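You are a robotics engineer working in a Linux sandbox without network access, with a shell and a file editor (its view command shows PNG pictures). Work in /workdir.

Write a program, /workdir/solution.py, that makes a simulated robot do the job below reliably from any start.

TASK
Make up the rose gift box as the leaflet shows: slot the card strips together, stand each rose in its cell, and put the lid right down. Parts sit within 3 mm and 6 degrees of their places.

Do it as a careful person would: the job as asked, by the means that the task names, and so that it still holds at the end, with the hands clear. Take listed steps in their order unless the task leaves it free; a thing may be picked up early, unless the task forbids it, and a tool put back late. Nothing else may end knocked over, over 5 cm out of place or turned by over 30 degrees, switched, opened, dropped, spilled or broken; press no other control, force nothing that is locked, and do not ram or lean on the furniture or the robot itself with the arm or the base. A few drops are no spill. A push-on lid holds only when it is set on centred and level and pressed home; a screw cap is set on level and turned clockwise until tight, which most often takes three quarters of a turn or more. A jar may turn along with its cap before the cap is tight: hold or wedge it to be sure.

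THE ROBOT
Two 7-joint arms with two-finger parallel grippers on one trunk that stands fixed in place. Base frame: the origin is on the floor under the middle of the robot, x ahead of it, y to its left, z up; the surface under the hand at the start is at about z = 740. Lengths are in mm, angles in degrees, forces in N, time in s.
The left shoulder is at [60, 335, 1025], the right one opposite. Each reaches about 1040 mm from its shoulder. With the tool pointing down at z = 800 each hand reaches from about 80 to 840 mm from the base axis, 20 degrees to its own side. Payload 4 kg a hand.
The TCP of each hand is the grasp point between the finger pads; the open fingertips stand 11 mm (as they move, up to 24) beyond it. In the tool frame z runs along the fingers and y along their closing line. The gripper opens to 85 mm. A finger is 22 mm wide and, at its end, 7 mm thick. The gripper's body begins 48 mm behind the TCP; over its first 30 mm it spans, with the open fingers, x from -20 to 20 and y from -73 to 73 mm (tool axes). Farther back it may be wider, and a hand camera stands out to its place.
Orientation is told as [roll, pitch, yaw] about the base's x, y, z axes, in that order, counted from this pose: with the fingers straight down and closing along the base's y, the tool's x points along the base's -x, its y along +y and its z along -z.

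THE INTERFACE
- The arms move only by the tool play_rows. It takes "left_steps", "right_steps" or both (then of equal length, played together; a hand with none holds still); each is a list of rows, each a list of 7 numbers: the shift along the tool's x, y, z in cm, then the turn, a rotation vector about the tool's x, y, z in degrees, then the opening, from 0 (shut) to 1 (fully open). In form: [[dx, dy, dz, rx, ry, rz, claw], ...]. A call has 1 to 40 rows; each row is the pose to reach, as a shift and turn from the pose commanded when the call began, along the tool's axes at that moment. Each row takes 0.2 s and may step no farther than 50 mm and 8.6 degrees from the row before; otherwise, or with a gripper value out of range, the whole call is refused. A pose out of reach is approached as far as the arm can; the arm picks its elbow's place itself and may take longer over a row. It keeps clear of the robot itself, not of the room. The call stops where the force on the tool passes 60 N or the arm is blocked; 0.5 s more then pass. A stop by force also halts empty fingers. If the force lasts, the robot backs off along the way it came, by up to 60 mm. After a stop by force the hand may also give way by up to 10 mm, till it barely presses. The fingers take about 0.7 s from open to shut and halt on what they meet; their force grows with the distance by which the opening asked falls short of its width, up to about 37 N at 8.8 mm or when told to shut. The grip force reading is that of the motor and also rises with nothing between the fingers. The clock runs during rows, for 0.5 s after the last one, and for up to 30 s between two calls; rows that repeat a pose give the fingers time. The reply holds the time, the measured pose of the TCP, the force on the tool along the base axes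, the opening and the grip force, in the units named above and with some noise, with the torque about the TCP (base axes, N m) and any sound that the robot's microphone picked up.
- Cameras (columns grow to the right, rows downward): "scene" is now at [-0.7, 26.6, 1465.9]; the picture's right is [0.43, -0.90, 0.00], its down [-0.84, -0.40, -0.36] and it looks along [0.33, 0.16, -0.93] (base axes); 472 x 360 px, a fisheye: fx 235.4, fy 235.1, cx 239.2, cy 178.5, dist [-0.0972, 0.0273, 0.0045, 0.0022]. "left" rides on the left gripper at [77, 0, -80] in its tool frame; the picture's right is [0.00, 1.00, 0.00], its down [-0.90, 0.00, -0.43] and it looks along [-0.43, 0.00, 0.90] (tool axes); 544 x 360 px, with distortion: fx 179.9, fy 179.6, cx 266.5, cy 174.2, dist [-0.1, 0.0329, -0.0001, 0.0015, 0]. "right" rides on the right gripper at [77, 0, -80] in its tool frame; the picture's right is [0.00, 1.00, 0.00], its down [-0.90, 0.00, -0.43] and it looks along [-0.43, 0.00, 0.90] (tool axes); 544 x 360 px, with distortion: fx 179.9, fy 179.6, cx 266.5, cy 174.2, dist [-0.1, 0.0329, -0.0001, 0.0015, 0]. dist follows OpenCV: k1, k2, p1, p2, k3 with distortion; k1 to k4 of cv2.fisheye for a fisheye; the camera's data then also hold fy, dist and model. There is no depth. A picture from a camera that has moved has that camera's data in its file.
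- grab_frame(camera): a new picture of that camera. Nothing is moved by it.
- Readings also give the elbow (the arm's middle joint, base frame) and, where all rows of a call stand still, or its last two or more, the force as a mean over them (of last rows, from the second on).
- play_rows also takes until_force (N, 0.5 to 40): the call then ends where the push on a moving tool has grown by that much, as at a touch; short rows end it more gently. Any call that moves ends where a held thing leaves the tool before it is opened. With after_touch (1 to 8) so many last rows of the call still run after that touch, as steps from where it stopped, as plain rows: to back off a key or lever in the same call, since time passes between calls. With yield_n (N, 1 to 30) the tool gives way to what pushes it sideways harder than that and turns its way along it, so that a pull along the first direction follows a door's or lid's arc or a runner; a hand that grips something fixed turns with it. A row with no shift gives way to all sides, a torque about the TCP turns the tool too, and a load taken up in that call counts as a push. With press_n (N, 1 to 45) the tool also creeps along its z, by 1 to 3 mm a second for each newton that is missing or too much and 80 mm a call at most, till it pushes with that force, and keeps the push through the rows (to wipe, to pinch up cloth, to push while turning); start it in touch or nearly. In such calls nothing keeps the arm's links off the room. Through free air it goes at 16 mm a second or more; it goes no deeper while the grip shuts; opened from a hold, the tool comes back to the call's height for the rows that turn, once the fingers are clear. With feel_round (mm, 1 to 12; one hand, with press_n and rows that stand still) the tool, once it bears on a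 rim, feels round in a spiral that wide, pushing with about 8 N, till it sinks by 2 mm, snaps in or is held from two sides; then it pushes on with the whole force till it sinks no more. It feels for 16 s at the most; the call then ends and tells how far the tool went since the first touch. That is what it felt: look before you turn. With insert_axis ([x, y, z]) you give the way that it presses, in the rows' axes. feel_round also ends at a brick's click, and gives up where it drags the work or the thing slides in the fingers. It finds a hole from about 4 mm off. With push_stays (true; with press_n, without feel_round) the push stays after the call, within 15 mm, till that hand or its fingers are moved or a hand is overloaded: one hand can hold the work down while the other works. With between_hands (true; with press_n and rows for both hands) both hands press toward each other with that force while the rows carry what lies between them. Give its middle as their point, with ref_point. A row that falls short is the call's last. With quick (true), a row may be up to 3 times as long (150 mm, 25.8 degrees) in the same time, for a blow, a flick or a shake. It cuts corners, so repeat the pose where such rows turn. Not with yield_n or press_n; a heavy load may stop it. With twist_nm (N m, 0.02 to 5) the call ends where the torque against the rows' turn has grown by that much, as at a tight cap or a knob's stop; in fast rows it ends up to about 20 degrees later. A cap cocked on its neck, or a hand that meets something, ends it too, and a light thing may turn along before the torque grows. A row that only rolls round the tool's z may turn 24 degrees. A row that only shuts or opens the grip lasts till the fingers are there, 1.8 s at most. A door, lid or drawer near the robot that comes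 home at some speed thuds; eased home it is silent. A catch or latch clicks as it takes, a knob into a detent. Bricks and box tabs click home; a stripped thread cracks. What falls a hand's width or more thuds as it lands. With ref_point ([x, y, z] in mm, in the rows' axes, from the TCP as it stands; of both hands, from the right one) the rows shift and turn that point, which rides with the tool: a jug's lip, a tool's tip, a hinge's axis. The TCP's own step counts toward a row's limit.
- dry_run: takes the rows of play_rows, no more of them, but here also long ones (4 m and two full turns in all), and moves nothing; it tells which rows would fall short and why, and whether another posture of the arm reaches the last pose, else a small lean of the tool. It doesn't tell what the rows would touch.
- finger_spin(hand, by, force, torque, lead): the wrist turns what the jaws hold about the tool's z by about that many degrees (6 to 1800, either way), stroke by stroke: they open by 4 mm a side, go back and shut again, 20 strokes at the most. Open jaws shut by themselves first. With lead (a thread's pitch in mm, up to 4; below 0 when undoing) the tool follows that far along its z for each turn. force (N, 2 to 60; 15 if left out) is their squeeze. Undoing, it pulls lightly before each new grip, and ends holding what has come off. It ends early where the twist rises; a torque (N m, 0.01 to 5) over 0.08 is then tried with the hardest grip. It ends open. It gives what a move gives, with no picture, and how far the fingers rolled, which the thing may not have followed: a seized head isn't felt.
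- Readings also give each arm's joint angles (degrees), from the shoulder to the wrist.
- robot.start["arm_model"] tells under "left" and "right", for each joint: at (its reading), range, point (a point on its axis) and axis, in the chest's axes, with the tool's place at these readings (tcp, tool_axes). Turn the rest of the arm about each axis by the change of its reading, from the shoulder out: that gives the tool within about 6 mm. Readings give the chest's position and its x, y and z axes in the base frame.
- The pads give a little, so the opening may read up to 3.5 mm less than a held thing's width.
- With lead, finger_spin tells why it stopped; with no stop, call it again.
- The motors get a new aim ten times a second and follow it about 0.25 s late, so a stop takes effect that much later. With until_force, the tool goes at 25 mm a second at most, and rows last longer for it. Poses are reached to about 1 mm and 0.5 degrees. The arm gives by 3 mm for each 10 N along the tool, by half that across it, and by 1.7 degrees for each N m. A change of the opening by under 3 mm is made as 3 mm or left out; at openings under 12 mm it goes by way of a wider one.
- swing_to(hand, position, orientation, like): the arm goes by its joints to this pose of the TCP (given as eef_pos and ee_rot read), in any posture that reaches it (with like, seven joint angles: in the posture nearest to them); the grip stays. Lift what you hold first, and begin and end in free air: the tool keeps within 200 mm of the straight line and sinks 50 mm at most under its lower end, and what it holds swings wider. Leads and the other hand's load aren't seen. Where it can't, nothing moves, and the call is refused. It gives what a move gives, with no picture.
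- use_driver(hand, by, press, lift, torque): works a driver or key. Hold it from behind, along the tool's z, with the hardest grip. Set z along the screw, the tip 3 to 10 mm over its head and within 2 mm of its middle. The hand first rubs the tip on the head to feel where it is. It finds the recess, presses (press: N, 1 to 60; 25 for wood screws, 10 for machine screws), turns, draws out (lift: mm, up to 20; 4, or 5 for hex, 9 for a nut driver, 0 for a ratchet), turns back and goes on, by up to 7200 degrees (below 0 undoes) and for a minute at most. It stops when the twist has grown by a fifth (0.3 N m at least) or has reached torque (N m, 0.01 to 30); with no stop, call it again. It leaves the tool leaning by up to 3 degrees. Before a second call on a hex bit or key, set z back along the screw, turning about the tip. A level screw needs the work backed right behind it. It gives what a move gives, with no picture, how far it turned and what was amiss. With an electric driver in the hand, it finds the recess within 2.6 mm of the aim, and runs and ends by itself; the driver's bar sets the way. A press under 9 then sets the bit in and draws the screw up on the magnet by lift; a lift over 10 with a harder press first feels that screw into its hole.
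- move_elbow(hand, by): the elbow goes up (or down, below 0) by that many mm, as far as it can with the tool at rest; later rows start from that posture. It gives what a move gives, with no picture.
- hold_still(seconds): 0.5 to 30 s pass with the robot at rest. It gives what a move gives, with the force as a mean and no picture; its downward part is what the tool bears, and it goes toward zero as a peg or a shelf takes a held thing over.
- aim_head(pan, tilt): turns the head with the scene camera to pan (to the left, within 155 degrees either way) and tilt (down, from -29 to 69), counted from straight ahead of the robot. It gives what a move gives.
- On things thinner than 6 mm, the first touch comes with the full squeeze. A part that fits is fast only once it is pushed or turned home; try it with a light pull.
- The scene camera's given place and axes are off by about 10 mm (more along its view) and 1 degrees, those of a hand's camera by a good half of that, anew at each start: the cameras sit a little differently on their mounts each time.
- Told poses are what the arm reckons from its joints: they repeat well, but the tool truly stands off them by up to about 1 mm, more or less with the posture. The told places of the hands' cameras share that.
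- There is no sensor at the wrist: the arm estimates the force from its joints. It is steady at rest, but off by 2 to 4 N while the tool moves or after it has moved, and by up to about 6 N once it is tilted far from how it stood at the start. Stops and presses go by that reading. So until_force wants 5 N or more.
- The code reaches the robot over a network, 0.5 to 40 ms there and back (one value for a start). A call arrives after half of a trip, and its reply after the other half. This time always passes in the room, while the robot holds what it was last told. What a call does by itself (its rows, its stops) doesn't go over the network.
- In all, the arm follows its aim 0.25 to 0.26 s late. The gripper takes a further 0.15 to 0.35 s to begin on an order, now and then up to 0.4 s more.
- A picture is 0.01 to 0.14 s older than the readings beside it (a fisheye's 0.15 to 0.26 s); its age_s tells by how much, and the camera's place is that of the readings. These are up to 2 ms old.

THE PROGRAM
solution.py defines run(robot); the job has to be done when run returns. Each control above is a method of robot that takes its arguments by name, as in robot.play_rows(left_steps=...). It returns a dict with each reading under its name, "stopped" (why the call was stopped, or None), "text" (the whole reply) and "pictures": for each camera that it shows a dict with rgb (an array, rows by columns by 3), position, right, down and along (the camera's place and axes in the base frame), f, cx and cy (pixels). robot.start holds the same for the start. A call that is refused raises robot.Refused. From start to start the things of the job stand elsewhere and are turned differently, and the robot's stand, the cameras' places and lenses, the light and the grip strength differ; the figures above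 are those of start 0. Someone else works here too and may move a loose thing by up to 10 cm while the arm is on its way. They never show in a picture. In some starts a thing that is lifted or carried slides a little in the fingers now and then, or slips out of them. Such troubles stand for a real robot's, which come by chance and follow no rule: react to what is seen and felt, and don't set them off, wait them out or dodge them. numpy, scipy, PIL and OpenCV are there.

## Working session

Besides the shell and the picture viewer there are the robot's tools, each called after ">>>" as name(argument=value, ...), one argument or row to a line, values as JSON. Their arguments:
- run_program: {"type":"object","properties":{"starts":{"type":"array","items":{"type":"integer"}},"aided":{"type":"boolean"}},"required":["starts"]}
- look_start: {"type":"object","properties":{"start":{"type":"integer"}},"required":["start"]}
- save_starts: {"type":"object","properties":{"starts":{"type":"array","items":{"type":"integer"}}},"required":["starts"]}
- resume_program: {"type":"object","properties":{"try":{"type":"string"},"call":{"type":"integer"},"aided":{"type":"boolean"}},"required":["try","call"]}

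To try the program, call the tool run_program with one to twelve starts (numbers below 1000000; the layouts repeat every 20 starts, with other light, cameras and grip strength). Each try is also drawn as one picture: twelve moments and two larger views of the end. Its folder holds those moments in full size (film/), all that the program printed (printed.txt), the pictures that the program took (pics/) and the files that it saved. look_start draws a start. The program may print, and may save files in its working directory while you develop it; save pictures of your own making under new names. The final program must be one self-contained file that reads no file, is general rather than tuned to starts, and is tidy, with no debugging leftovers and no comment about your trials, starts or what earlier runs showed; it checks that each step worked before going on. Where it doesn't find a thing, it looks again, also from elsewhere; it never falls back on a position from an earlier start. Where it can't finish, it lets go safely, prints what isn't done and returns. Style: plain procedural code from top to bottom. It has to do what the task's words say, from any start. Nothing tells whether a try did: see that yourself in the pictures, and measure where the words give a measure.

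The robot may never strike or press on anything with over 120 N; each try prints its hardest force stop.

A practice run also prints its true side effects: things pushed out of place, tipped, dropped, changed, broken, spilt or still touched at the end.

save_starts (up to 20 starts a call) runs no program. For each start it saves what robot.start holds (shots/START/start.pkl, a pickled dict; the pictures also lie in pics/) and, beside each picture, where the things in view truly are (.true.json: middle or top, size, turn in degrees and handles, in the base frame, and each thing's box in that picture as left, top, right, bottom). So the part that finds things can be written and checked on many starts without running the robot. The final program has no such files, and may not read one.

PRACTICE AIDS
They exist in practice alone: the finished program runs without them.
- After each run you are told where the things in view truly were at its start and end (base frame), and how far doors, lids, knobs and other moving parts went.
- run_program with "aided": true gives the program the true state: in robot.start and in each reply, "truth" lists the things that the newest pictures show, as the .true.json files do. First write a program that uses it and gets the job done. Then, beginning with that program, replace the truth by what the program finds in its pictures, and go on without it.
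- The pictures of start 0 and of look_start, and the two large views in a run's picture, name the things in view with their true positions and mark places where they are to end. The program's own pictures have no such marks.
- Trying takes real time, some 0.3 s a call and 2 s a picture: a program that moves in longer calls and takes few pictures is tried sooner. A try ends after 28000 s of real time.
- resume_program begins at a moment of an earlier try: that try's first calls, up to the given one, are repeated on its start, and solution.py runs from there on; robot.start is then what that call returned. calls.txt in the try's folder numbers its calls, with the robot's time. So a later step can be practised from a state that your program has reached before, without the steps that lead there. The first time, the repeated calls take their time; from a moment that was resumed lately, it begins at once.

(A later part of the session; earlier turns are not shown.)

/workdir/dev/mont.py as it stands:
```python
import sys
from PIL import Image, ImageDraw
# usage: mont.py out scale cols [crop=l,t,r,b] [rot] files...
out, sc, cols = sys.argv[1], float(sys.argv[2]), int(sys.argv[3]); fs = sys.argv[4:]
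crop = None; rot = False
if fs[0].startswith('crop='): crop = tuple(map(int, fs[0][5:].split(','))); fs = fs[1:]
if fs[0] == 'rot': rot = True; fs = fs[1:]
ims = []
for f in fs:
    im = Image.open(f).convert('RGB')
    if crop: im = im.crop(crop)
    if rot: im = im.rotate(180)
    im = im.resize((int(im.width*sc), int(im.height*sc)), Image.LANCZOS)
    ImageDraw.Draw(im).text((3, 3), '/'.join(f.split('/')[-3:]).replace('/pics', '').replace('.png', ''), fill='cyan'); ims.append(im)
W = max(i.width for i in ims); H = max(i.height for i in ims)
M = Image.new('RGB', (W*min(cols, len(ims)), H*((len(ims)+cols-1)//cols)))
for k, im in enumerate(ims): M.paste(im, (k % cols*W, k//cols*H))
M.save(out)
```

```bash
cd /workdir; cat $(ls -d runs/* | tail -1)/printed.txt | grep -v board | cut -c1-200 | head -60
```

```text
1 l [478. 252. 860.] err [-0.2  0.   0.2] [0.1 0.  0.2]  F [-0.9, -0.6, 0.5] w 24.8 0.1 J [ -1  30 -17 106  12  46  68] 
2 l [478. 252. 783.] err [ 0.  -0.1 -0.6] [0.1 0.  0.1]  F [-0.7, 0.9, 0.5] w 24.8 0.1 J [  1  39 -14 110  16  34  65] 
4 l [478. 252. 783.] err [ 0.2 -0.1  0.3] [0.1 0.  0.1]  F [-0.7, 1.5, -0.2] w 2.3 24.0 J [  1  39 -14 110  16  34  65] 
5 l [478. 252. 800.] err [ 0.1 -0.3  0.3] [0.1 0.1 0.1]  F [-0.8, 0.4, 0.0] w 2.3 24.1 J [  0  37 -14 109  15  36  66] 
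6 l [478. 252. 850.] err [-0.4 -0.2  0.2] [0.1 0.1 0.1]  F [-0.8, 0.2, -0.6] w 2.3 24.3 J [ -1  31 -17 106  13  44  68] 
    long card strip [477.0, 252.0, 824.0] -90.0 0
    short card strip [438.0, 252.0, 757.0] -90.0 0
    short card strip [398.0, 252.0, 757.0] -90.0 0
8 l [570.   1. 850.] err [-0.5  0.2  0.2] [-0.   0.1  0.3]  F [-0.4, 0.0, 0.2] w 2.3 24.0 J [ 17  55 -36  64  31  70 124] 
9 l [570.   1. 815.] err [-0.2 -0.2 -0.1] [-0.   0.1 -0.1]  F [-0.3, 0.8, -0.7] w 2.3 24.1 J [ 17  58 -35  66  32  65 124] 
11 l [570.   1. 778.] err [ 0.2 -0.4  5.7] [0. 0. 0.] stopped in row 19 (left hand): the force on the tool changed by as muc F [-0.6, 0.8, 1.7] w 2.3 24.3 J [ 17  60 -34  68  34  62 123] 
    long card strip [570.0, 1.0, 757.0] -176.0 0
    short card strip [438.0, 252.0, 757.0] -90.0 0
    short card strip [398.0, 252.0, 757.0] -90.0 0
    gift tray [570.0, 1.0, 755.0] -176.0 0
13 l [5.702e+02 6.000e-01 7.837e+02] err [ 0.  -0.1  0. ] [0. 0. 0.]  F [-0.4, 0.7, 1.2] w 14.0 0.1 J [ 17  60 -34  68  34  62 123] 
14 l [570.   1. 860.] err [-0.5  0.1 -0.5] [-0.1 -0.  -0. ]  F [0.0, 0.5, -1.0] w 14.0 0.0 J [ 17  55 -36  64  31  70 125] 
    long card strip [570.0, 1.0, 757.0] -176.0 0
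    short card strip [438.0, 252.0, 757.0] -90.0 0
    short card strip [398.0, 252.0, 757.0] -90.0 0
    gift tray [570.0, 1.0, 755.0] -176.0 0
16 l [438. 278. 860.] err [-1.   0.2 -0.3] [-0.3 -0.3  0.1]  F [-0.3, 0.0, -0.1] w 24.8 0.0 J [ -7  26 -19 114  12  41  70] 
17 l [438. 278. 783.] err [-0.6  0.3 -0.8] [-0.2 -0.1 -0.1]  F [-1.1, -0.1, 0.1] w 24.8 0.0 J [ -3  36 -14 118  18  28  66] 
19 l [438. 278. 783.] err [-0.4  0.5  0.2] [-0.2 -0.1 -0.1]  F [0.4, 1.1, -0.6] w 2.3 24.1 J [ -3  36 -15 118  18  28  66] 
20 l [438. 278. 800.] err [0.3 0.2 0.3] [-0.2  0.  -0.1]  F [-1.7, 1.3, -0.9] w 2.3 24.2 J [ -4  33 -16 117  17  31  66] 
21 l [438. 278. 850.] err [-0.2  0.5  0.7] [-0.2 -0.1 -0.2]  F [-0.2, 0.5, -0.1] w 2.3 23.6 J [ -7  27 -19 115  13  40  69] 
    long card strip [570.0, 1.0, 757.0] -176.0 0
    short card strip [437.0, 252.0, 824.0] -90.0 0
    short card strip [397.0, 252.0, 757.0] -90.0 0
23 l [594.4  28.8 850. ] err [-0.9 -0.2 -1.2] [ 0.  -0.1  0.1]  F [-0.9, 0.0, -0.8] w 2.3 24.4 J [ 22  52 -16  63  14  66  48] 
24 l [594.4  28.8 815. ] err [-0.2  0.2  0.3] [-0.1 -0.2  0. ]  F [-0.8, 1.5, 0.2] w 2.3 23.8 J [ 22  54 -15  65  14  62  48] 
26 l [594.4  28.8 778. ] err [ 0.2 -0.1  5.6] [-0.2 -0.2  0. ] stopped in row 19 (left hand): the force on the tool changed by as muc F [0.6, 0.3, 1.3] w 2.3 24.2 J [ 22  57 -15  66  15  58  48] 
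    long card strip [570.0, 1.0, 757.0] -176.0 0
    short card strip [596.0, 3.0, 757.0] -86.0 0
    short card strip [397.0, 252.0, 757.0] -90.0 0
    gift tray [570.0, 1.0, 755.0] -176.0 0
28 l [594.6  28.7 783.6] err [ 0.  -0.1 -1.2] [0. 0. 0.]  F [0.0, 0.5, 1.2] w 14.0 0.0 J [ 22  57 -15  66  15  58  48] 
29 l [594.4  28.8 860. ] err [-0.  -0.6 -1. ] [ 0.2  0.  -0. ]  F [-1.1, 0.6, 0.5] w 14.0 0.0 J [ 22  52 -16  62  14  68  48] 
    long card strip [570.0, 1.0, 757.0] -176.0 0
    short card strip [596.0, 3.0, 757.0] -86.0 0
    short card strip [397.0, 252.0, 757.0] -90.0 0
    gift tray [570.0, 1.0, 755.0] -176.0 0
31 l [398. 278. 860.] err [-0.5 -0.6  0. ] [0.1 0.4 0.1]  F [-0.5, 0.2, 0.0] w 24.8 0.1 J [ -7  23 -21 121  12  39  68] 
32 l [398. 278. 783.] err [-0.6  0.4 -0.6] [0.2 0.5 0.1]  F [-0.4, 1.5, 0.4] w 24.8 0.1 J [ -2  33 -14 125  19  25  62] 
34 l [398. 278. 783.] err [-0.5  0.3  0.5] [0.2 0.2 0.1]  F [0.1, 0.5, 0.1] w 2.3 23.8 J [ -2  33 -14 125  19  24  62] 
35 l [398. 278. 800.] err [-0.5 -0.3 -0.1] [0.2 0.2 0.1]  F [-1.4, 0.2, 0.2] w 2.3 24.3 J [ -3  30 -16 124  18  28  63] 
36 l [398. 278. 850.] err [-0.1 -0.3  0.6] [0.2 0.2 0.1]  F [-0.3, 0.5, 0.3] w 2.3 24.0 J [ -7  24 -21 121  14  37  67] 
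    long card strip [570.0, 1.0, 757.0] -176.0 0
    short card strip [596.0, 3.0, 757.0] -86.0 0
    short card strip [397.0, 251.0, 824.0] -90.0 0
38 l [542.   25.1 850. ] err [-0.6 -0.  -1.5] [ 0.3  0.  -0.3]  F [-0.4, 1.2, 0.1] w 2.3 23.9 J [ 23  47 -17  75  15  60  44] 
39 l [542.   25.1 815. ] err [ 0.1 -0.3 -0.2] [ 0.1 -0.2 -0.3]  F [0.5, 0.6, 0.7] w 2.3 24.6 J [ 24  50 -17  77  15  56  43] 
41 l [542.   25.1 778. ] err [-0.6 -0.5  5.6] [ 0.1 -0.1 -0.2] stopped in row 19 (left hand): the force on the tool changed by as muc F [-0.1, 0.8, 2.1] w 2.3 24.1 J [ 24  52 -16  78  16  52  42] 
    long card strip [569.0, 1.0, 757.0] -176.0 0
    short card strip [595.0, 3.0, 757.0] -86.0 3
    short card strip [543.0, -1.0, 757.0] -86.0 0
    gift tray [570.0, 1.0, 755.0] -176.0 0
43 l [541.4  24.6 783.6] err [-0.1  0.7  0. ] [0.1 0.5 0. ]  F [1.3, -0.9, 1.6] w 14.0 0.1 J [ 24  52 -16  77  16  53  43] 
44 l [542.   25.1 860. ] err [0.5 0.6 0.5] [-0.   0.3  0.2]  F [-0.9, 0.1, -1.2] w 14.0 0.1 J [ 23  46 -18  74  14  62  44] 
    long card strip [569.0, 1.0, 757.0] -176.0 0
```

```bash
cd /workdir; ls runs/006_start2/pics/*left.png | xargs -n1 basename | tr '\n' ' '; L=($(ls runs/006_start2/pics/*left.png)); python3 dev/mont.py /tmp/a.png 1.7 2 rot ${L[3]} ${L[4]} ${L[8]} ${L[16]} ${L[18]} ${L[22]}
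```

```text
000_left.png 003_left.png 008_left.png 012_left.png 015_left.png 018_left.png 022_left.png 027_left.png 030_left.png 033_left.png 036_left.png 040_left.png 045_left.png 048_left.png 051_left.png 054_left.png 057_left.png 059_left.png 061_left.png 064_left.png 066_left.png 070_left.png 072_left.png 
```

View /tmp/a.png

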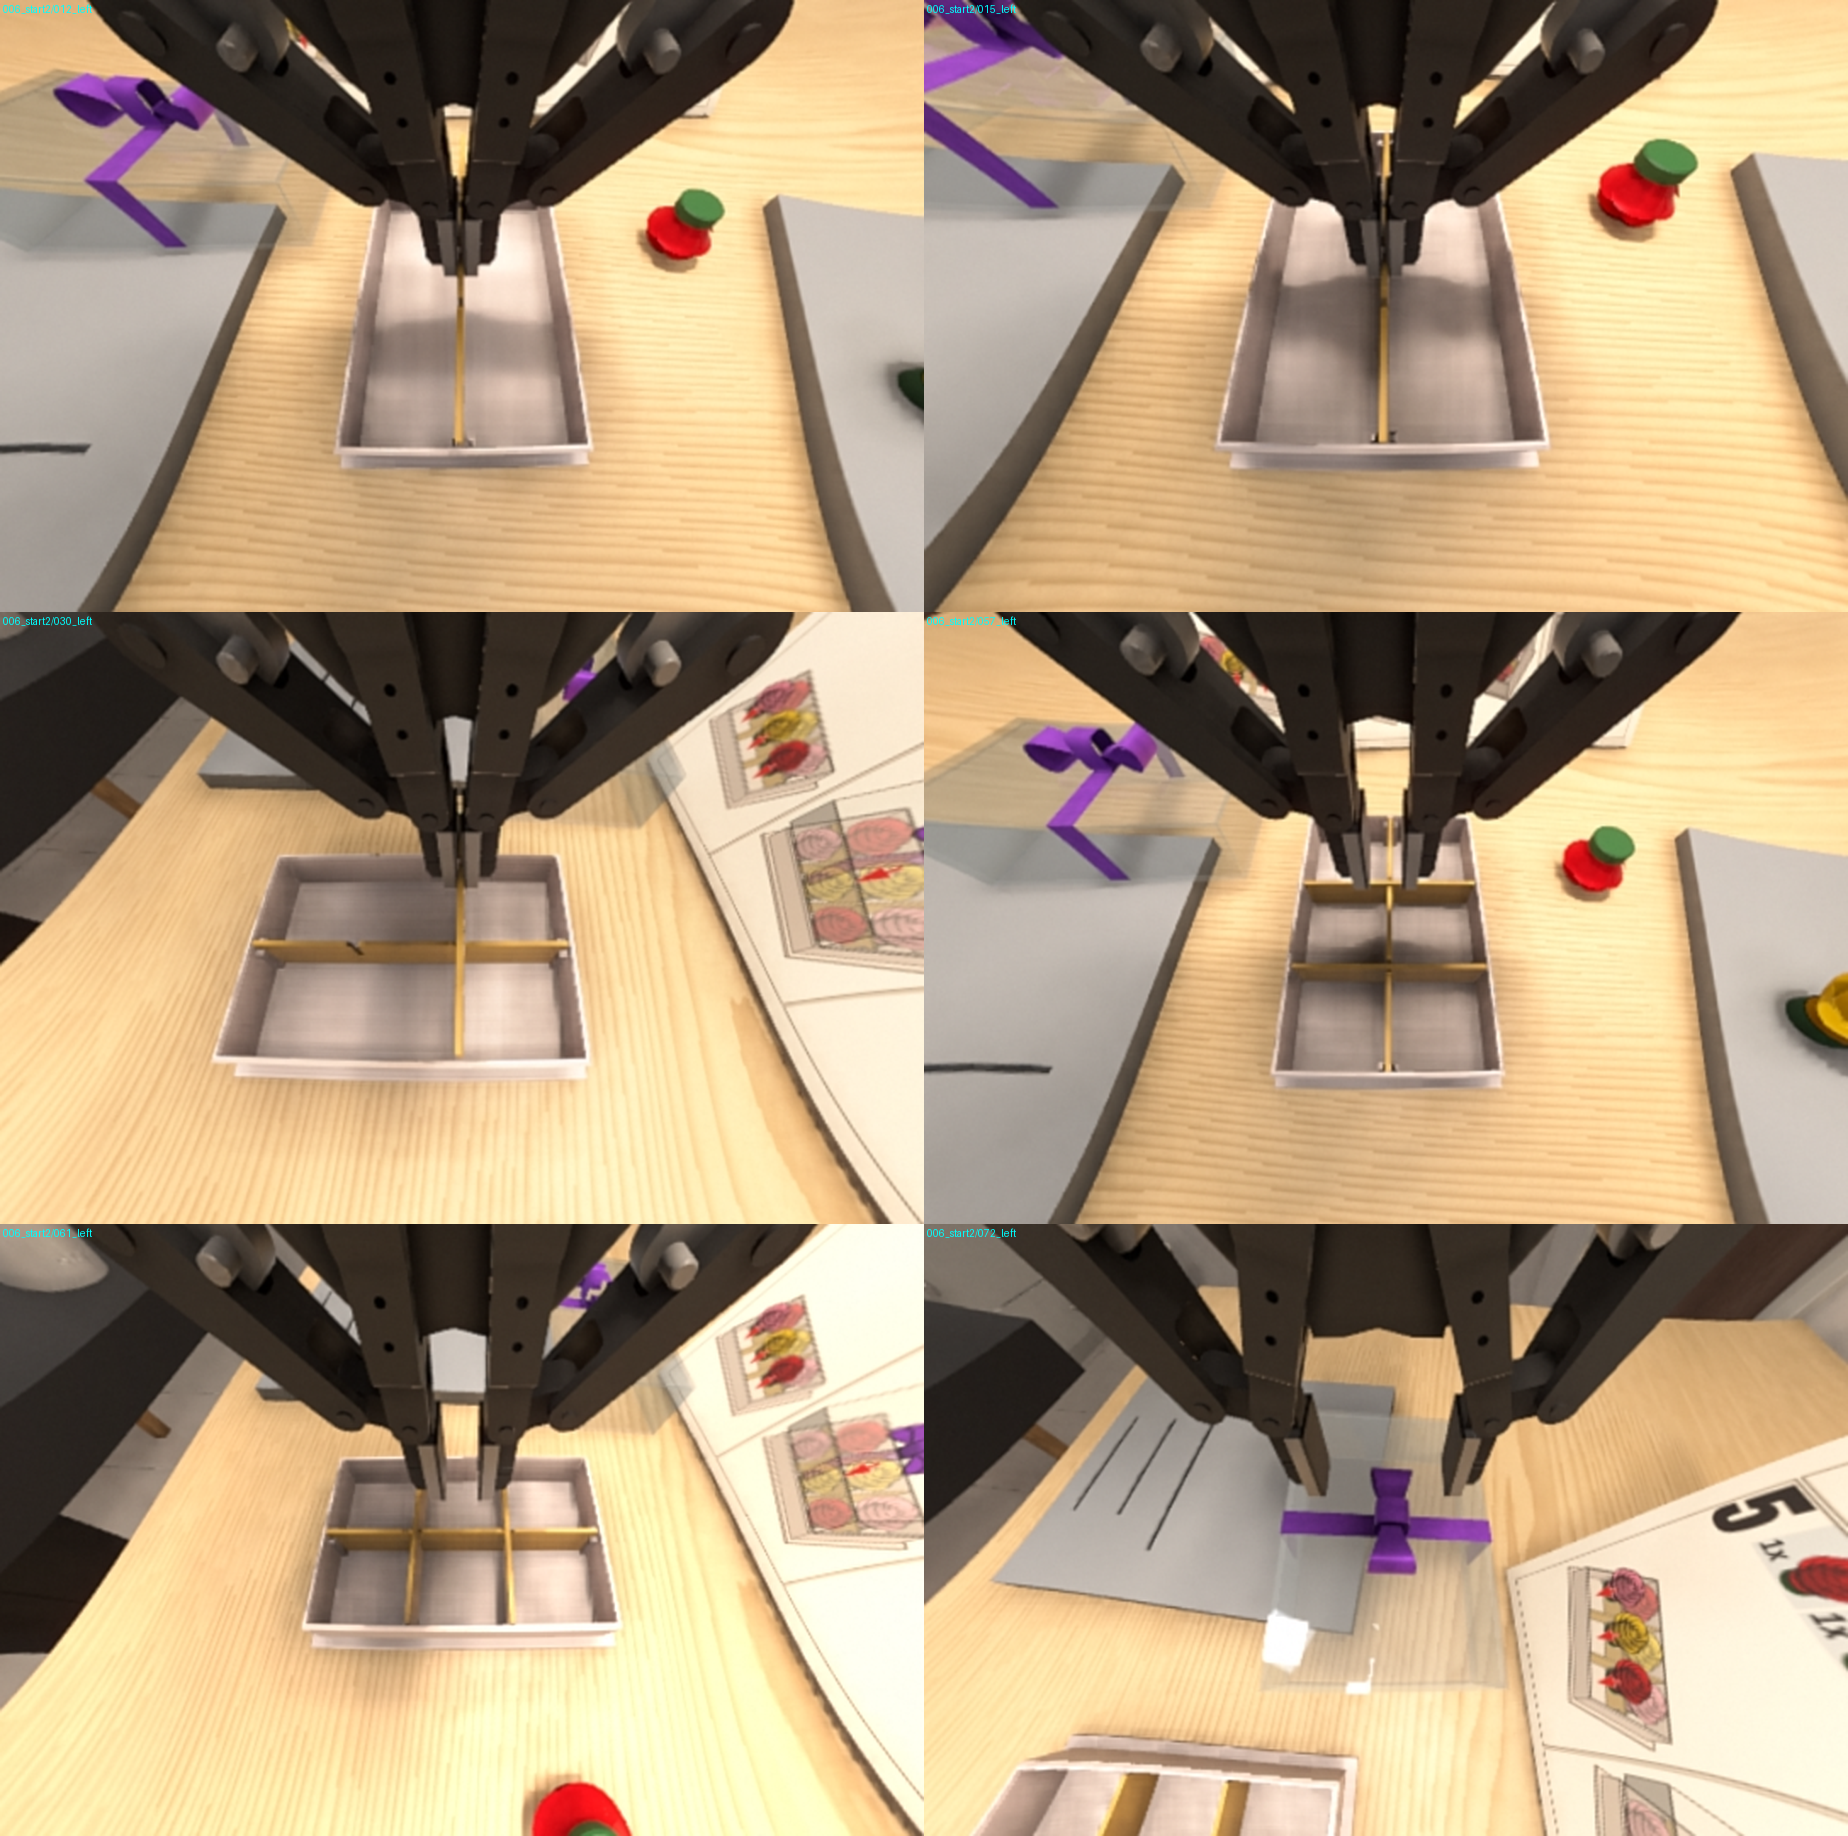

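```bash
cd /workdir; python3 - <<'EOF'
from PIL import Image
def c(f,b,s): 
    im=Image.open(f).convert('RGB').crop(b).rotate(180); return im.resize((im.width*s,im.height*s),Image.NEAREST)
a=c('runs/006_start2/pics/030_left.png',(190,75,300,185),8)
b=c('runs/004_start2/pics/006_left.png',(200,130,310,240),8)
d=c('runs/004_start2/pics/015_left.png',(215,110,325,220),8)
e=c('runs/004_start2/pics/011_left.png',(160,70,270,180),8)
M=Image.new('RGB',(1760,1760)); M.paste(a,(0,0)); M.paste(b,(880,0)); M.paste(d,(0,880)); M.paste(e,(880,880)); M.save('/tmp/a.png')
EOF
cat runs/006_start2/pics/030_left.json
```

```text
{"position": [600.0, -48.1, 895.2], "right": [-0.9976, -0.0687, -0.0029], "down": [-0.0633, 0.9011, 0.4289], "along": [-0.0269, 0.4281, -0.9034], "f": 179.9, "cx": 266.5, "cy": 174.2, "fy": 179.6, "dist": [-0.1, 0.0329, -0.0001, 0.0015, 0], "model": "radial", "age_s": 0.098}
```

View /tmp/a.png

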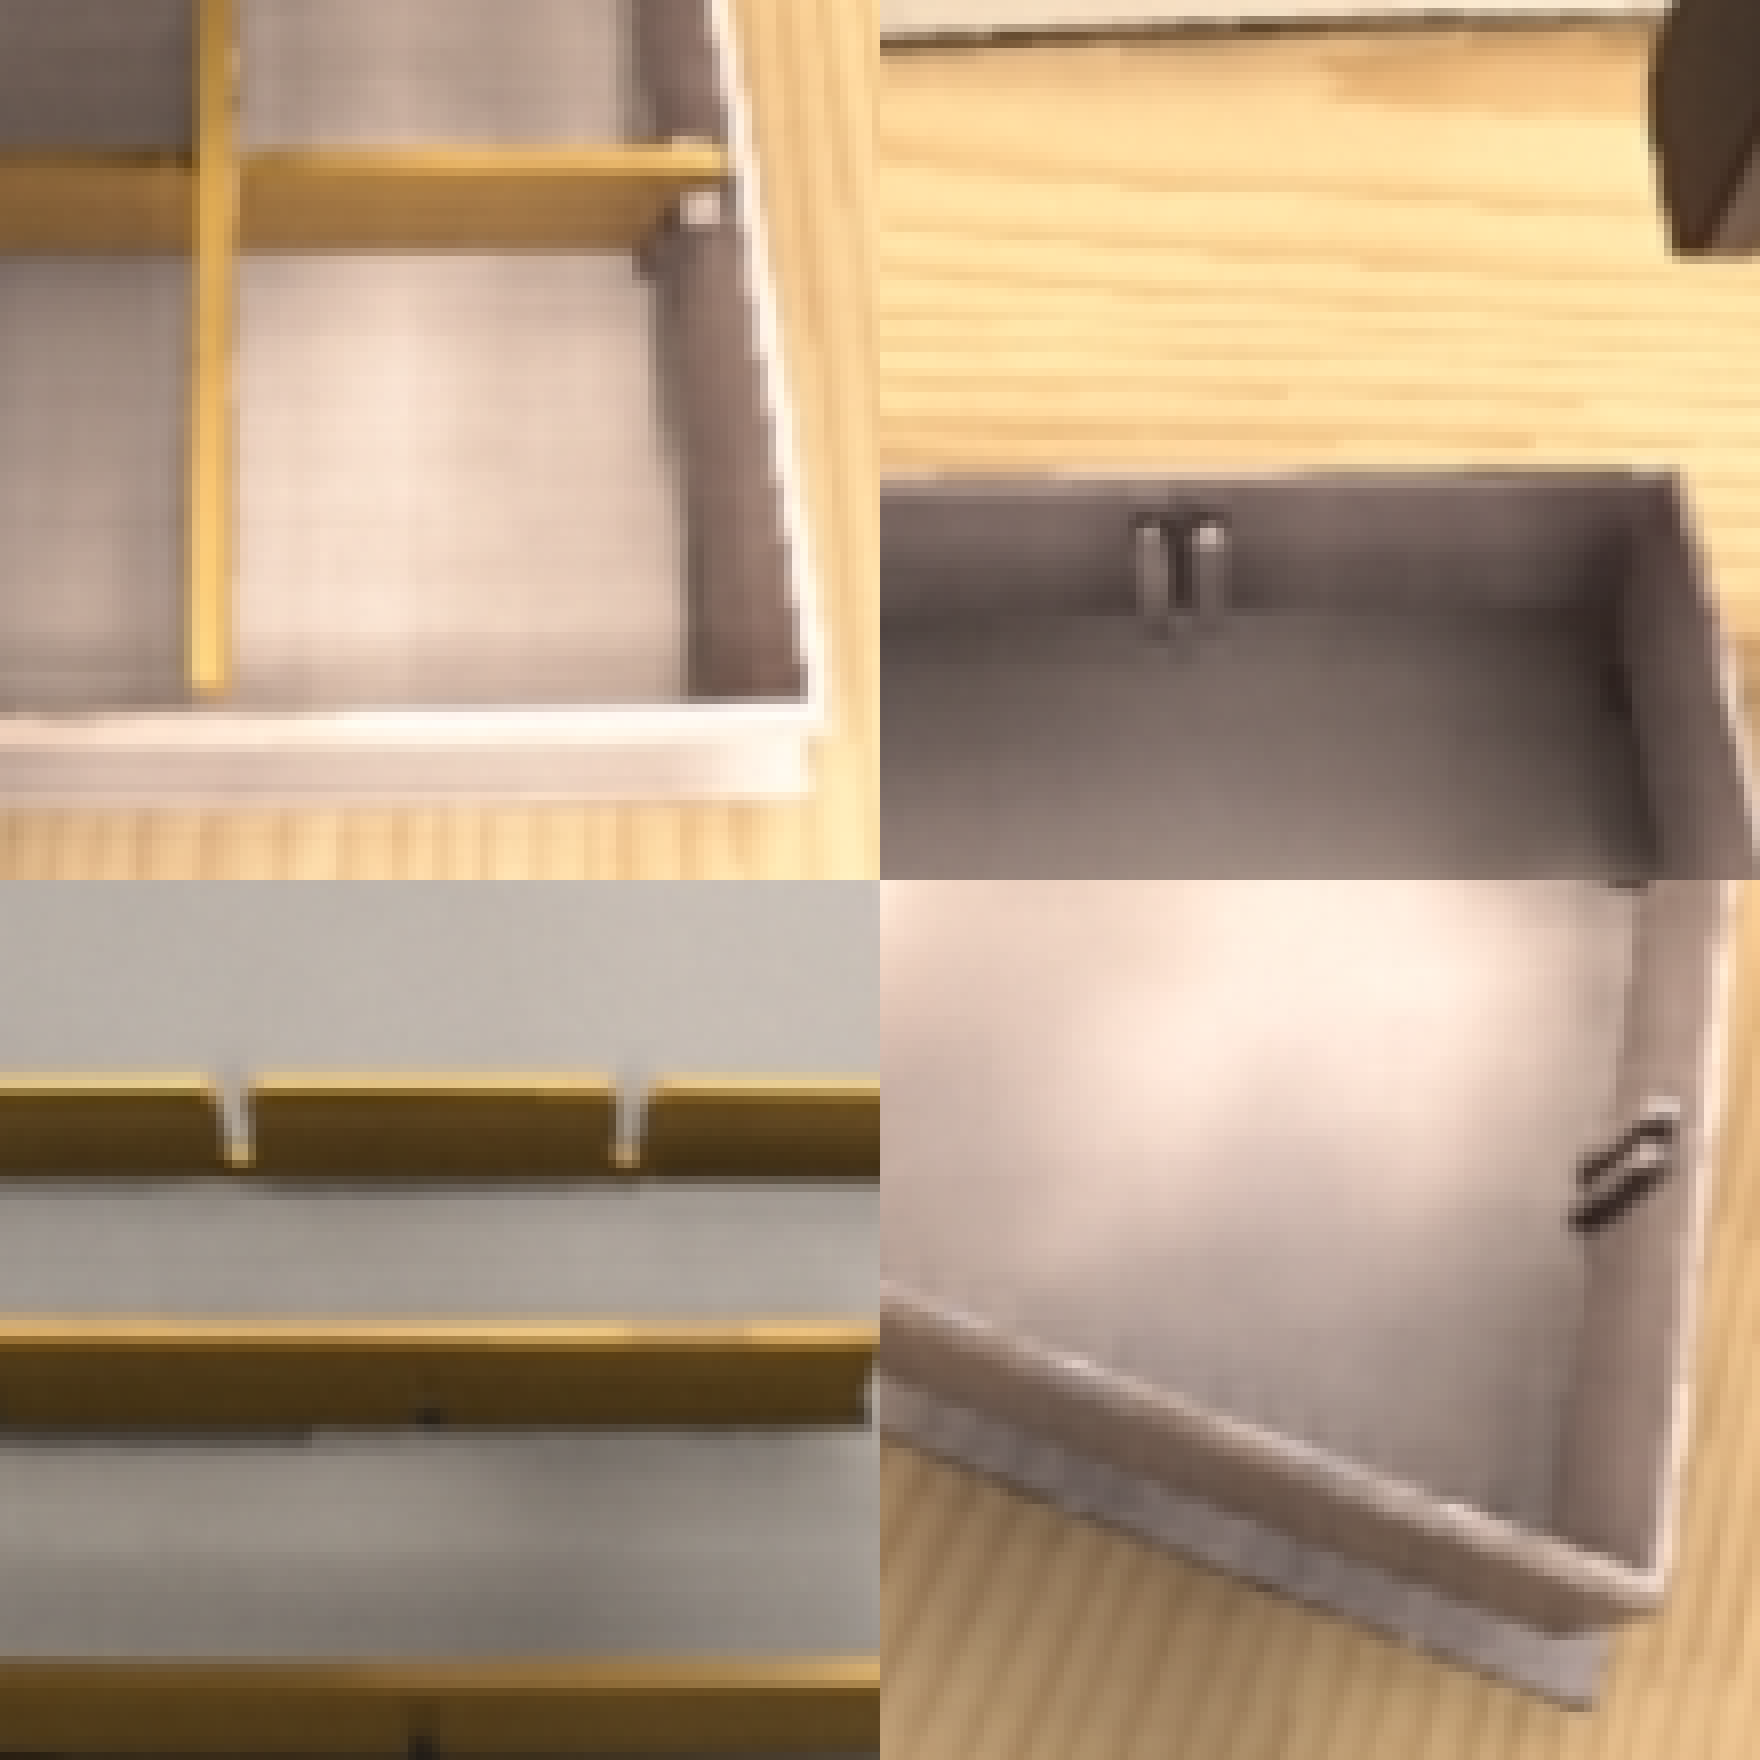

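```bash
cd /workdir; python3 - <<'EOF'
import pickle, numpy as np
for s in range(20):
    d=pickle.load(open(f'shots/{s}/start.pkl','rb'))
    p=d['pictures']['left']
    print(s,d['left_eef_pos'],np.round(d['left_ee_rot']),np.round(d['left_joint angles']).astype(int),d['right_eef_pos'],np.round(d['right_ee_rot']),np.round(d['right_joint angles']).astype(int),p['f'],p['cx'],p['cy'],p['rgb'].shape, p['dist'][:2])
EOF
cat > dev/v0.py <<'EOF'
import numpy as np, cv2, json, glob
from scipy.spatial.transform import Rotation as Rot
from scipy.optimize import least_squares
from scipy import ndimage as ndi
def load(f):
    d = json.load(open(f.replace('.png', '.json')))
    d['rgb'] = cv2.imread(f)[..., ::-1].copy(); d['file'] = f
    return d
def camera(pic, fix):
    A = np.array([pic['right'], pic['down'], pic['along']], float).T
    return np.array(pic['position'], float)+A @ fix[:3], A @ Rot.from_rotvec(np.radians(fix[3:6])).as_matrix()
def project(pic, fix, P):
    o, A = camera(pic, fix)
    q = (np.asarray(P, float)-o) @ A
    x, y = q[..., 0]/q[..., 2], q[..., 1]/q[..., 2]
    k1, k2, p1, p2, k3 = pic['dist']; r = x*x+y*y; g = 1+r*(k1+r*(k2+r*k3))
    s = 1+(fix[6]/100 if len(fix) > 6 else 0); dx, dy = (fix[7:9] if len(fix) > 7 else (0, 0))
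    return np.stack([pic['cx']+dx+s*pic['f']*(x*g+2*p1*x*y+p2*(r+2*x*x)), pic['cy']+dy+s*pic['fy']*(y*g+p1*(r+2*y*y)+2*p2*x*y)], -1)
def ray(pic, fix, uv):
    o, A = camera(pic, fix)
    K = np.array([[pic['f'], 0, pic['cx']], [0, pic['fy'], pic['cy']], [0, 0, 1]])
    n = cv2.undistortPointsIter(np.array(uv, float).reshape(-1, 1, 2), K, np.array(pic['dist'], float), None, None, (3, 30, 1e-6))[:, 0]
    d = np.c_[n, np.ones(len(n))] @ A.T
    return o, d/np.linalg.norm(d, axis=1)[:, None]
def sample(img, uv):
    sh = uv.shape[:-1]; uv = uv.reshape(-1, 2)
    img = img.astype(np.float32)
    if img.ndim == 2: return ndi.map_coordinates(img, [uv[:, 1], uv[:, 0]], order=1, mode='nearest').reshape(sh)
    return np.stack([ndi.map_coordinates(img[..., c], [uv[:, 1], uv[:, 0]], order=1, mode='nearest') for c in range(3)], -1).reshape(*sh, 3)
def place(p, P):
    return np.asarray(P) @ Rot.from_euler('z', p[2], degrees=True).as_matrix().T+[p[0], p[1], 0]
def draw(pic, fix, segs, sc=3, col=(0, 255, 255), im=None):
    if im is None: im = cv2.resize(pic['rgb'], None, fx=sc, fy=sc, interpolation=cv2.INTER_CUBIC)
    for a, b in segs:
        uv = project(pic, fix, np.linspace(a, b, 20))
        cv2.polylines(im, [np.round(((uv+.5)*sc-.5)*16).astype(np.int32)], False, col, 1, cv2.LINE_AA, 4)
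    return im
EOF
cat > dev/t1.py <<'EOF'
import sys; sys.path.insert(0, 'dev')
from v0 import *
from scipy.special import ndtr
fs = [f'runs/004_start2/pics/{n:03d}_left.png' for n in (3, 6, 8, 11, 23)]+[f'runs/006_start2/pics/{n:03d}_left.png' for n in (54, 57, 59, 61, 64, 66)]
pics = [load(f) for f in fs]; grp = [0]*5+[1]*6
def rim(a, b):
    P, N = [], []
    for s in (-1, 1):
        for t in np.linspace(-a+5, a-5, 30): P.append([t, s*b, 770]); N.append([0, s, 0])
        for t in np.linspace(-b+5, b-5, 20): P.append([s*a, t, 770]); N.append([s, 0, 0])
    return np.array(P, float), np.array(N, float)
def band(pic, fix, P, N, t, reach):
    T = np.cross([0, 0, 1], N)
    c = project(pic, fix, P); tg = project(pic, fix, P+T)-c; tg /= np.linalg.norm(tg, axis=1)[:, None]
    n = np.c_[-tg[:, 1], tg[:, 0]]; w = ((project(pic, fix, P+N*t/2)-c)*n).sum(1); n *= np.sign(w)[:, None]; w = abs(w)
    s = np.arange(-reach-3, reach+3.01, .25)
    X = np.mean([sample(pic['rgb'], c[:, None]+s[None, :, None]*n[:, None]+k*tg[:, None]) for k in (-1, 0, 1)], 0)
    X = X[..., 2] if reach > 2 else X @ [.3, .5, .2]
    ds = np.arange(-reach, reach+.01, .05)
    if reach > 2:
        g = ndi.gaussian_filter1d(X, 4, axis=1, order=2); k = np.argmin(g[:, 12:-12], 1)+12
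        return c+s[k][:, None]*n, n, (X.min(1) > 50)&(c[:, 0] > 8)&(c[:, 0] < 535)&(c[:, 1] > 8)&(c[:, 1] < 350)
    z = s[None, None]-ds[None, :, None]
    o = ndtr((z-w[:, None, None])/.75); i = ndtr((-z-w[:, None, None])/.75); B = np.stack([i, 1-o-i, o], -1)
    G = np.einsum('nkla,nklb->nkab', B, B); h = np.einsum('nkla,nl->nka', B, X); co = np.linalg.solve(G+1e-6*np.eye(3), h[..., None])[..., 0]
    e = (co*h).sum(-1); e[(co[..., 1] < co[..., 0]) | (co[..., 1] > 270)] = 0; k = e.argmax(1)
    co = co[np.arange(len(k)), k]; res = np.sqrt(np.maximum((X**2).sum(1)-e.max(1), 0)/len(s))
    ok = (X.min(1) > 55)&(abs(ds[k]) < reach-.1)&(co[:, 1]-co[:, 0] > 15)&(c[:, 0] > 8)&(c[:, 0] < 535)&(c[:, 1] > 8)&(c[:, 1] < 350)
    return c+ds[k][:, None]*n, n, ok
def solve(t, nfix=6):
    x = np.r_[np.zeros(9), 80.5, 54.3, 570, 1, 4, 569, 1, 4]
    free = np.r_[np.arange(nfix), 9:17]
    for it, reach in enumerate((8, 6, 4, 3, 1.5, 1.5, 1.2, 1.2)):
        obs = []
        for pic, g in zip(pics, grp):
            P, N = rim(*x[9:11]); tp = x[11+3*g:14+3*g]
            obs.append(band(pic, x[:9], place(tp, P), place([0, 0, tp[2]], N), t, reach))
        def res(y, split=False):
            z = x.copy(); z[free] = y; P, N = rim(*z[9:11])
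            r = [((project(pic, z[:9], place(z[11+3*g:14+3*g], P))-o[0])*o[1]).sum(1)[o[2]] for pic, g, o in zip(pics, grp, obs)]
            return r if split else np.concatenate(r)
        s = least_squares(res, x[free], loss='cauchy', f_scale=1 if reach > 2 else .3); x[free] = s.x
    print(t, np.round(x, 2), 'med', np.round(np.median(abs(s.fun)), 3), [(len(r), round(float(np.median(abs(r))), 2)) for r in res(s.x, True)])
    return x
for t in (1.5, 2.0): x = solve(t)
solve(1.5, 7); solve(1.5, 9)
np.save('/tmp/x.npy', x)
EOF
python3 dev/t1.py
```

```text
0 [490.7, 232.9, 1070.9] [0. 0. 0.] [ -2  20 -21  80   7  82 161] [422.7, -181.6, 1072.1] [ 0. -0. -0.] [-14  17 -48  88  12  81 145] 179.9 266.5 174.2 (360, 544, 3) [-0.1     0.0329]
1 [490.2, 234.7, 1015.0] [0. 0. 0.] [ -6  22 -27  88  10  73 158] [516.3, -169.1, 1035.9] [0. 0. 0.] [ -7  31 -45  75  22  82 143] 179.9 266.5 174.2 (360, 544, 3) [-0.1     0.0329]
2 [519.0, 160.8, 983.2] [ 0. -0.  0.] [ -5  33 -42  81  22  74 141] [493.0, -229.4, 1055.7] [ 0. -0.  0.] [-26  32 -67  80  30  86 140] 179.9 266.5 174.2 (360, 544, 3) [-0.1     0.0329]
3 [508.7, 190.4, 1006.5] [0. 0. 0.] [ -7  29 -39  82  18  75 147] [497.4, -220.0, 1021.5] [ 0. -0.  0.] [-23  33 -62  84  29  80 140] 179.9 266.5 174.2 (360, 544, 3) [-0.1     0.0329]
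4 [513.5, 359.6, 1073.1] [ 0. -0. -0.] [  36   29   68   79  -27   89 -151] [444.4, -119.4, 1045.8] [-0.  0. -0.] [  5  22 -35  84  12  79 140] 179.9 266.5 174.2 (360, 544, 3) [-0.1     0.0329]
5 [447.2, 107.8, 1038.6] [0. 0. 0.] [  7  23 -33  83  13  78 139] [458.2, -292.8, 1045.1] [ 0. -0. -0.] [-44  37 -86  90  37  87 137] 179.9 266.5 174.2 (360, 544, 3) [-0.1     0.0329]
6 [514.2, 175.5, 1041.4] [ 0. -0.  0.] [ -6  30 -43  76  20  82 145] [434.9, -149.6, 1058.3] [0. 0. 0.] [ -3  19 -39  86  12  80 143] 179.9 266.5 174.2 (360, 544, 3) [-0.1     0.0329]
7 [557.6, 287.1, 979.1] [0. 0. 0.] [-12  32 -28  80  15  72 163] [442.1, -125.0, 1055.7] [0. 0. 0.] [  1  22 -40  83  14  80 139] 179.9 266.5 174.2 (360, 544, 3) [-0.1     0.0329]
8 [517.3, 166.6, 1019.0] [0. 0. 0.] [ -1  30 -35  78  17  78 146] [432.2, -157.4, 1072.2] [0. 0. 0.] [ -7  19 -44  85  13  82 142] 179.9 266.5 174.2 (360, 544, 3) [-0.1     0.0329]
9 [516.3, 167.4, 1021.1] [0. 0. 0.] [  3  28 -26  78  12  77 150] [480.0, -255.5, 1055.0] [0. 0. 0.] [-34  34 -76  84  33  87 139] 179.9 266.5 174.2 (360, 544, 3) [-0.1     0.0329]
10 [420.1, 186.8, 1087.4] [0. 0. 0.] [ -2  12 -29  86   6  83 152] [425.1, -174.6, 1088.3] [0. 0. 0.] [-11  17 -46  84  12  84 145] 179.9 266.5 174.2 (360, 544, 3) [-0.1     0.0329]
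11 [513.5, 178.1, 1031.6] [0. 0. 0.] [ -5  29 -38  77  18  80 147] [497.1, -220.4, 996.8] [ 0. -0.  0.] [-19  31 -53  88  25  74 143] 179.9 266.5 174.2 (360, 544, 3) [-0.1     0.0329]
12 [530.2, 275.7, 993.8] [0. 0. 0.] [-27  36 -59  83  31  78 147] [434.6, -149.5, 1087.4] [0. 0. 0.] [ -3  18 -40  81  12  85 143] 179.9 266.5 174.2 (360, 544, 3) [-0.1     0.0329]
13 [535.5, 94.9, 1006.6] [ 0. -0.  0.] [ 11  35 -29  69  17  80 142] [494.1, -386.5, 1036.1] [ 0. -0.  0.] [  28   23   53   87  -19   79 -154] 179.9 266.5 174.2 (360, 544, 3) [-0.1     0.0329]
14 [493.8, 227.1, 1064.1] [ 0. -0.  0.] [ -1  20 -21  80   7  81 160] [508.8, -190.0, 994.3] [0. 0. 0.] [-13  33 -51  84  26  76 140] 179.9 266.5 174.2 (360, 544, 3) [-0.1     0.0329]
15 [512.2, 181.9, 989.1] [0. 0. 0.] [-16  39 -62  83  34  79 133] [477.4, -260.2, 1060.9] [ 0. -0.  0.] [-35  33 -76  84  32  88 140] 179.9 266.5 174.2 (360, 544, 3) [-0.1     0.0329]
16 [445.5, 114.7, 1035.3] [0. 0. 0.] [  0  25 -44  84  17  78 135] [468.1, -276.5, 1072.7] [0. 0. 0.] [-39  34 -81  84  34  90 140] 179.9 266.5 174.2 (360, 544, 3) [-0.1     0.0329]
17 [516.6, 168.8, 987.5] [0. 0. 0.] [ -6  32 -42  82  22  74 142] [457.2, -294.1, 1033.2] [0. 0. 0.] [-44  38 -86  92  38  86 136] 179.9 266.5 174.2 (360, 544, 3) [-0.1     0.0329]
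18 [445.0, 115.4, 1073.5] [-0.  0.  1.] [ 14  19 -22  79   7  82 144] [463.3, -285.5, 1053.6] [ 0. -0. -0.] [-42  35 -83  88  35  88 139] 179.9 266.5 174.2 (360, 544, 3) [-0.1     0.0329]
19 [478.0, 259.7, 1006.4] [-0. -0.  0.] [-27  27 -55  91  23  74 149] [498.9, -215.6, 992.3] [0. 0. 0.] [-20  33 -56  87  28  75 140] 179.9 266.5 174.2 (360, 544, 3) [-0.1     0.0329]
1.5 [-2.6000e+00 -2.1000e-01 -1.1470e+01 -1.2000e-01 -4.8000e-01  7.0000e-02
  0.0000e+00  0.0000e+00  0.0000e+00  7.8890e+01  5.3080e+01  5.7049e+02
  1.3000e-01  4.3400e+00  5.7014e+02  1.9000e-01  3.7300e+00] med 0.315 [(91, 0.26), (54, 0.25), (66, 0.35), (84, 0.37), (70, 0.24), (97, 0.38), (82, 0.28), (79, 0.29), (82, 0.44), (79, 0.21), (84, 0.25)]
2.0 [-2.8400e+00 -1.0000e-01 -1.2240e+01 -1.0000e-01 -4.0000e-01  9.0000e-02
  0.0000e+00  0.0000e+00  0.0000e+00  7.9400e+01  5.3450e+01  5.7057e+02
  4.0000e-02  4.3700e+00  5.7016e+02  1.6000e-01  3.7100e+00] med 0.299 [(94, 0.25), (51, 0.3), (66, 0.26), (91, 0.39), (73, 0.25), (97, 0.35), (83, 0.25), (75, 0.34), (85, 0.46), (82, 0.27), (84, 0.25)]
1.5 [-3.1000e+00 -2.5000e-01 -1.1460e+01 -8.0000e-02 -3.3000e-01  1.2000e-01
 -6.8000e-01  0.0000e+00  0.0000e+00  7.9480e+01  5.3400e+01  5.7048e+02
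  1.2000e-01  4.3100e+00  5.7014e+02  1.6000e-01  3.7700e+00] med 0.31 [(92, 0.27), (53, 0.29), (66, 0.24), (87, 0.47), (64, 0.27), (98, 0.41), (81, 0.26), (80, 0.29), (82, 0.4), (78, 0.21), (84, 0.25)]
1.5 [-3.3300e+00 -1.6800e+00 -1.0400e+01  2.9000e-01 -2.4000e-01  6.0000e-02
 -7.5000e-01  1.0000e-01 -2.6900e+00  7.9240e+01  5.3150e+01  5.7064e+02
 -5.0000e-02  4.3700e+00  5.7021e+02  1.3000e-01  3.8600e+00] med 0.282 [(93, 0.15), (49, 0.3), (67, 0.2), (83, 0.6), (68, 0.2), (97, 0.35), (83, 0.3), (81, 0.3), (88, 0.39), (81, 0.2), (84, 0.25)]
```

```bash
cd /workdir; cat >> dev/t1.py <<'EOF'
def rect(tp, a, b, z):
    C = place(tp, [[-a, -b, z], [a, -b, z], [a, b, z], [-a, b, z]]); return [(C[i], C[(i+1) % 4]) for i in range(4)]
ims = []
for k in (1, 3, 6, 8):
    pic, g = pics[k], grp[k]; tp = x[11+3*g:14+3*g]
    im = draw(pic, x[:9], rect(tp, x[9], x[10], 770), sc=5, col=(255, 0, 0))
    im = draw(pic, x[:9], rect(tp, 87, 61, 740), sc=5, im=im, col=(0, 0, 255))
    P, N = rim(*x[9:11]); o = band(pic, x[:9], place(tp, P), place([0, 0, tp[2]], N), 2, 1.2)
    for q in o[0][o[2]]: cv2.circle(im, tuple(np.round((q+.5)*5-.5).astype(int)), 2, (0, 160, 0), -1)
    ims.append(im[300:1200, 830:1830][::-1, ::-1])
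cv2.imwrite('/tmp/a.png', np.vstack([np.hstack(ims[:2]), np.hstack(ims[2:])])[..., ::-1])
EOF
sed -i 's/^solve(1.5, 7); solve(1.5, 9)//; s/for t in (1.5, 2.0)/for t in (2.0,)/' dev/t1.py; sed -i '2a np.set_printoptions(suppress=True, linewidth=200)' dev/t1.py; python3 dev/t1.py
```

```text
2.0 [ -2.84  -0.1  -12.24  -0.1   -0.4    0.09   0.     0.     0.    79.4   53.45 570.57   0.04   4.37 570.16   0.16   3.71] med 0.299 [(94, 0.25), (51, 0.3), (66, 0.26), (91, 0.39), (73, 0.25), (97, 0.35), (83, 0.25), (75, 0.34), (85, 0.46), (82, 0.27), (84, 0.25)]
```

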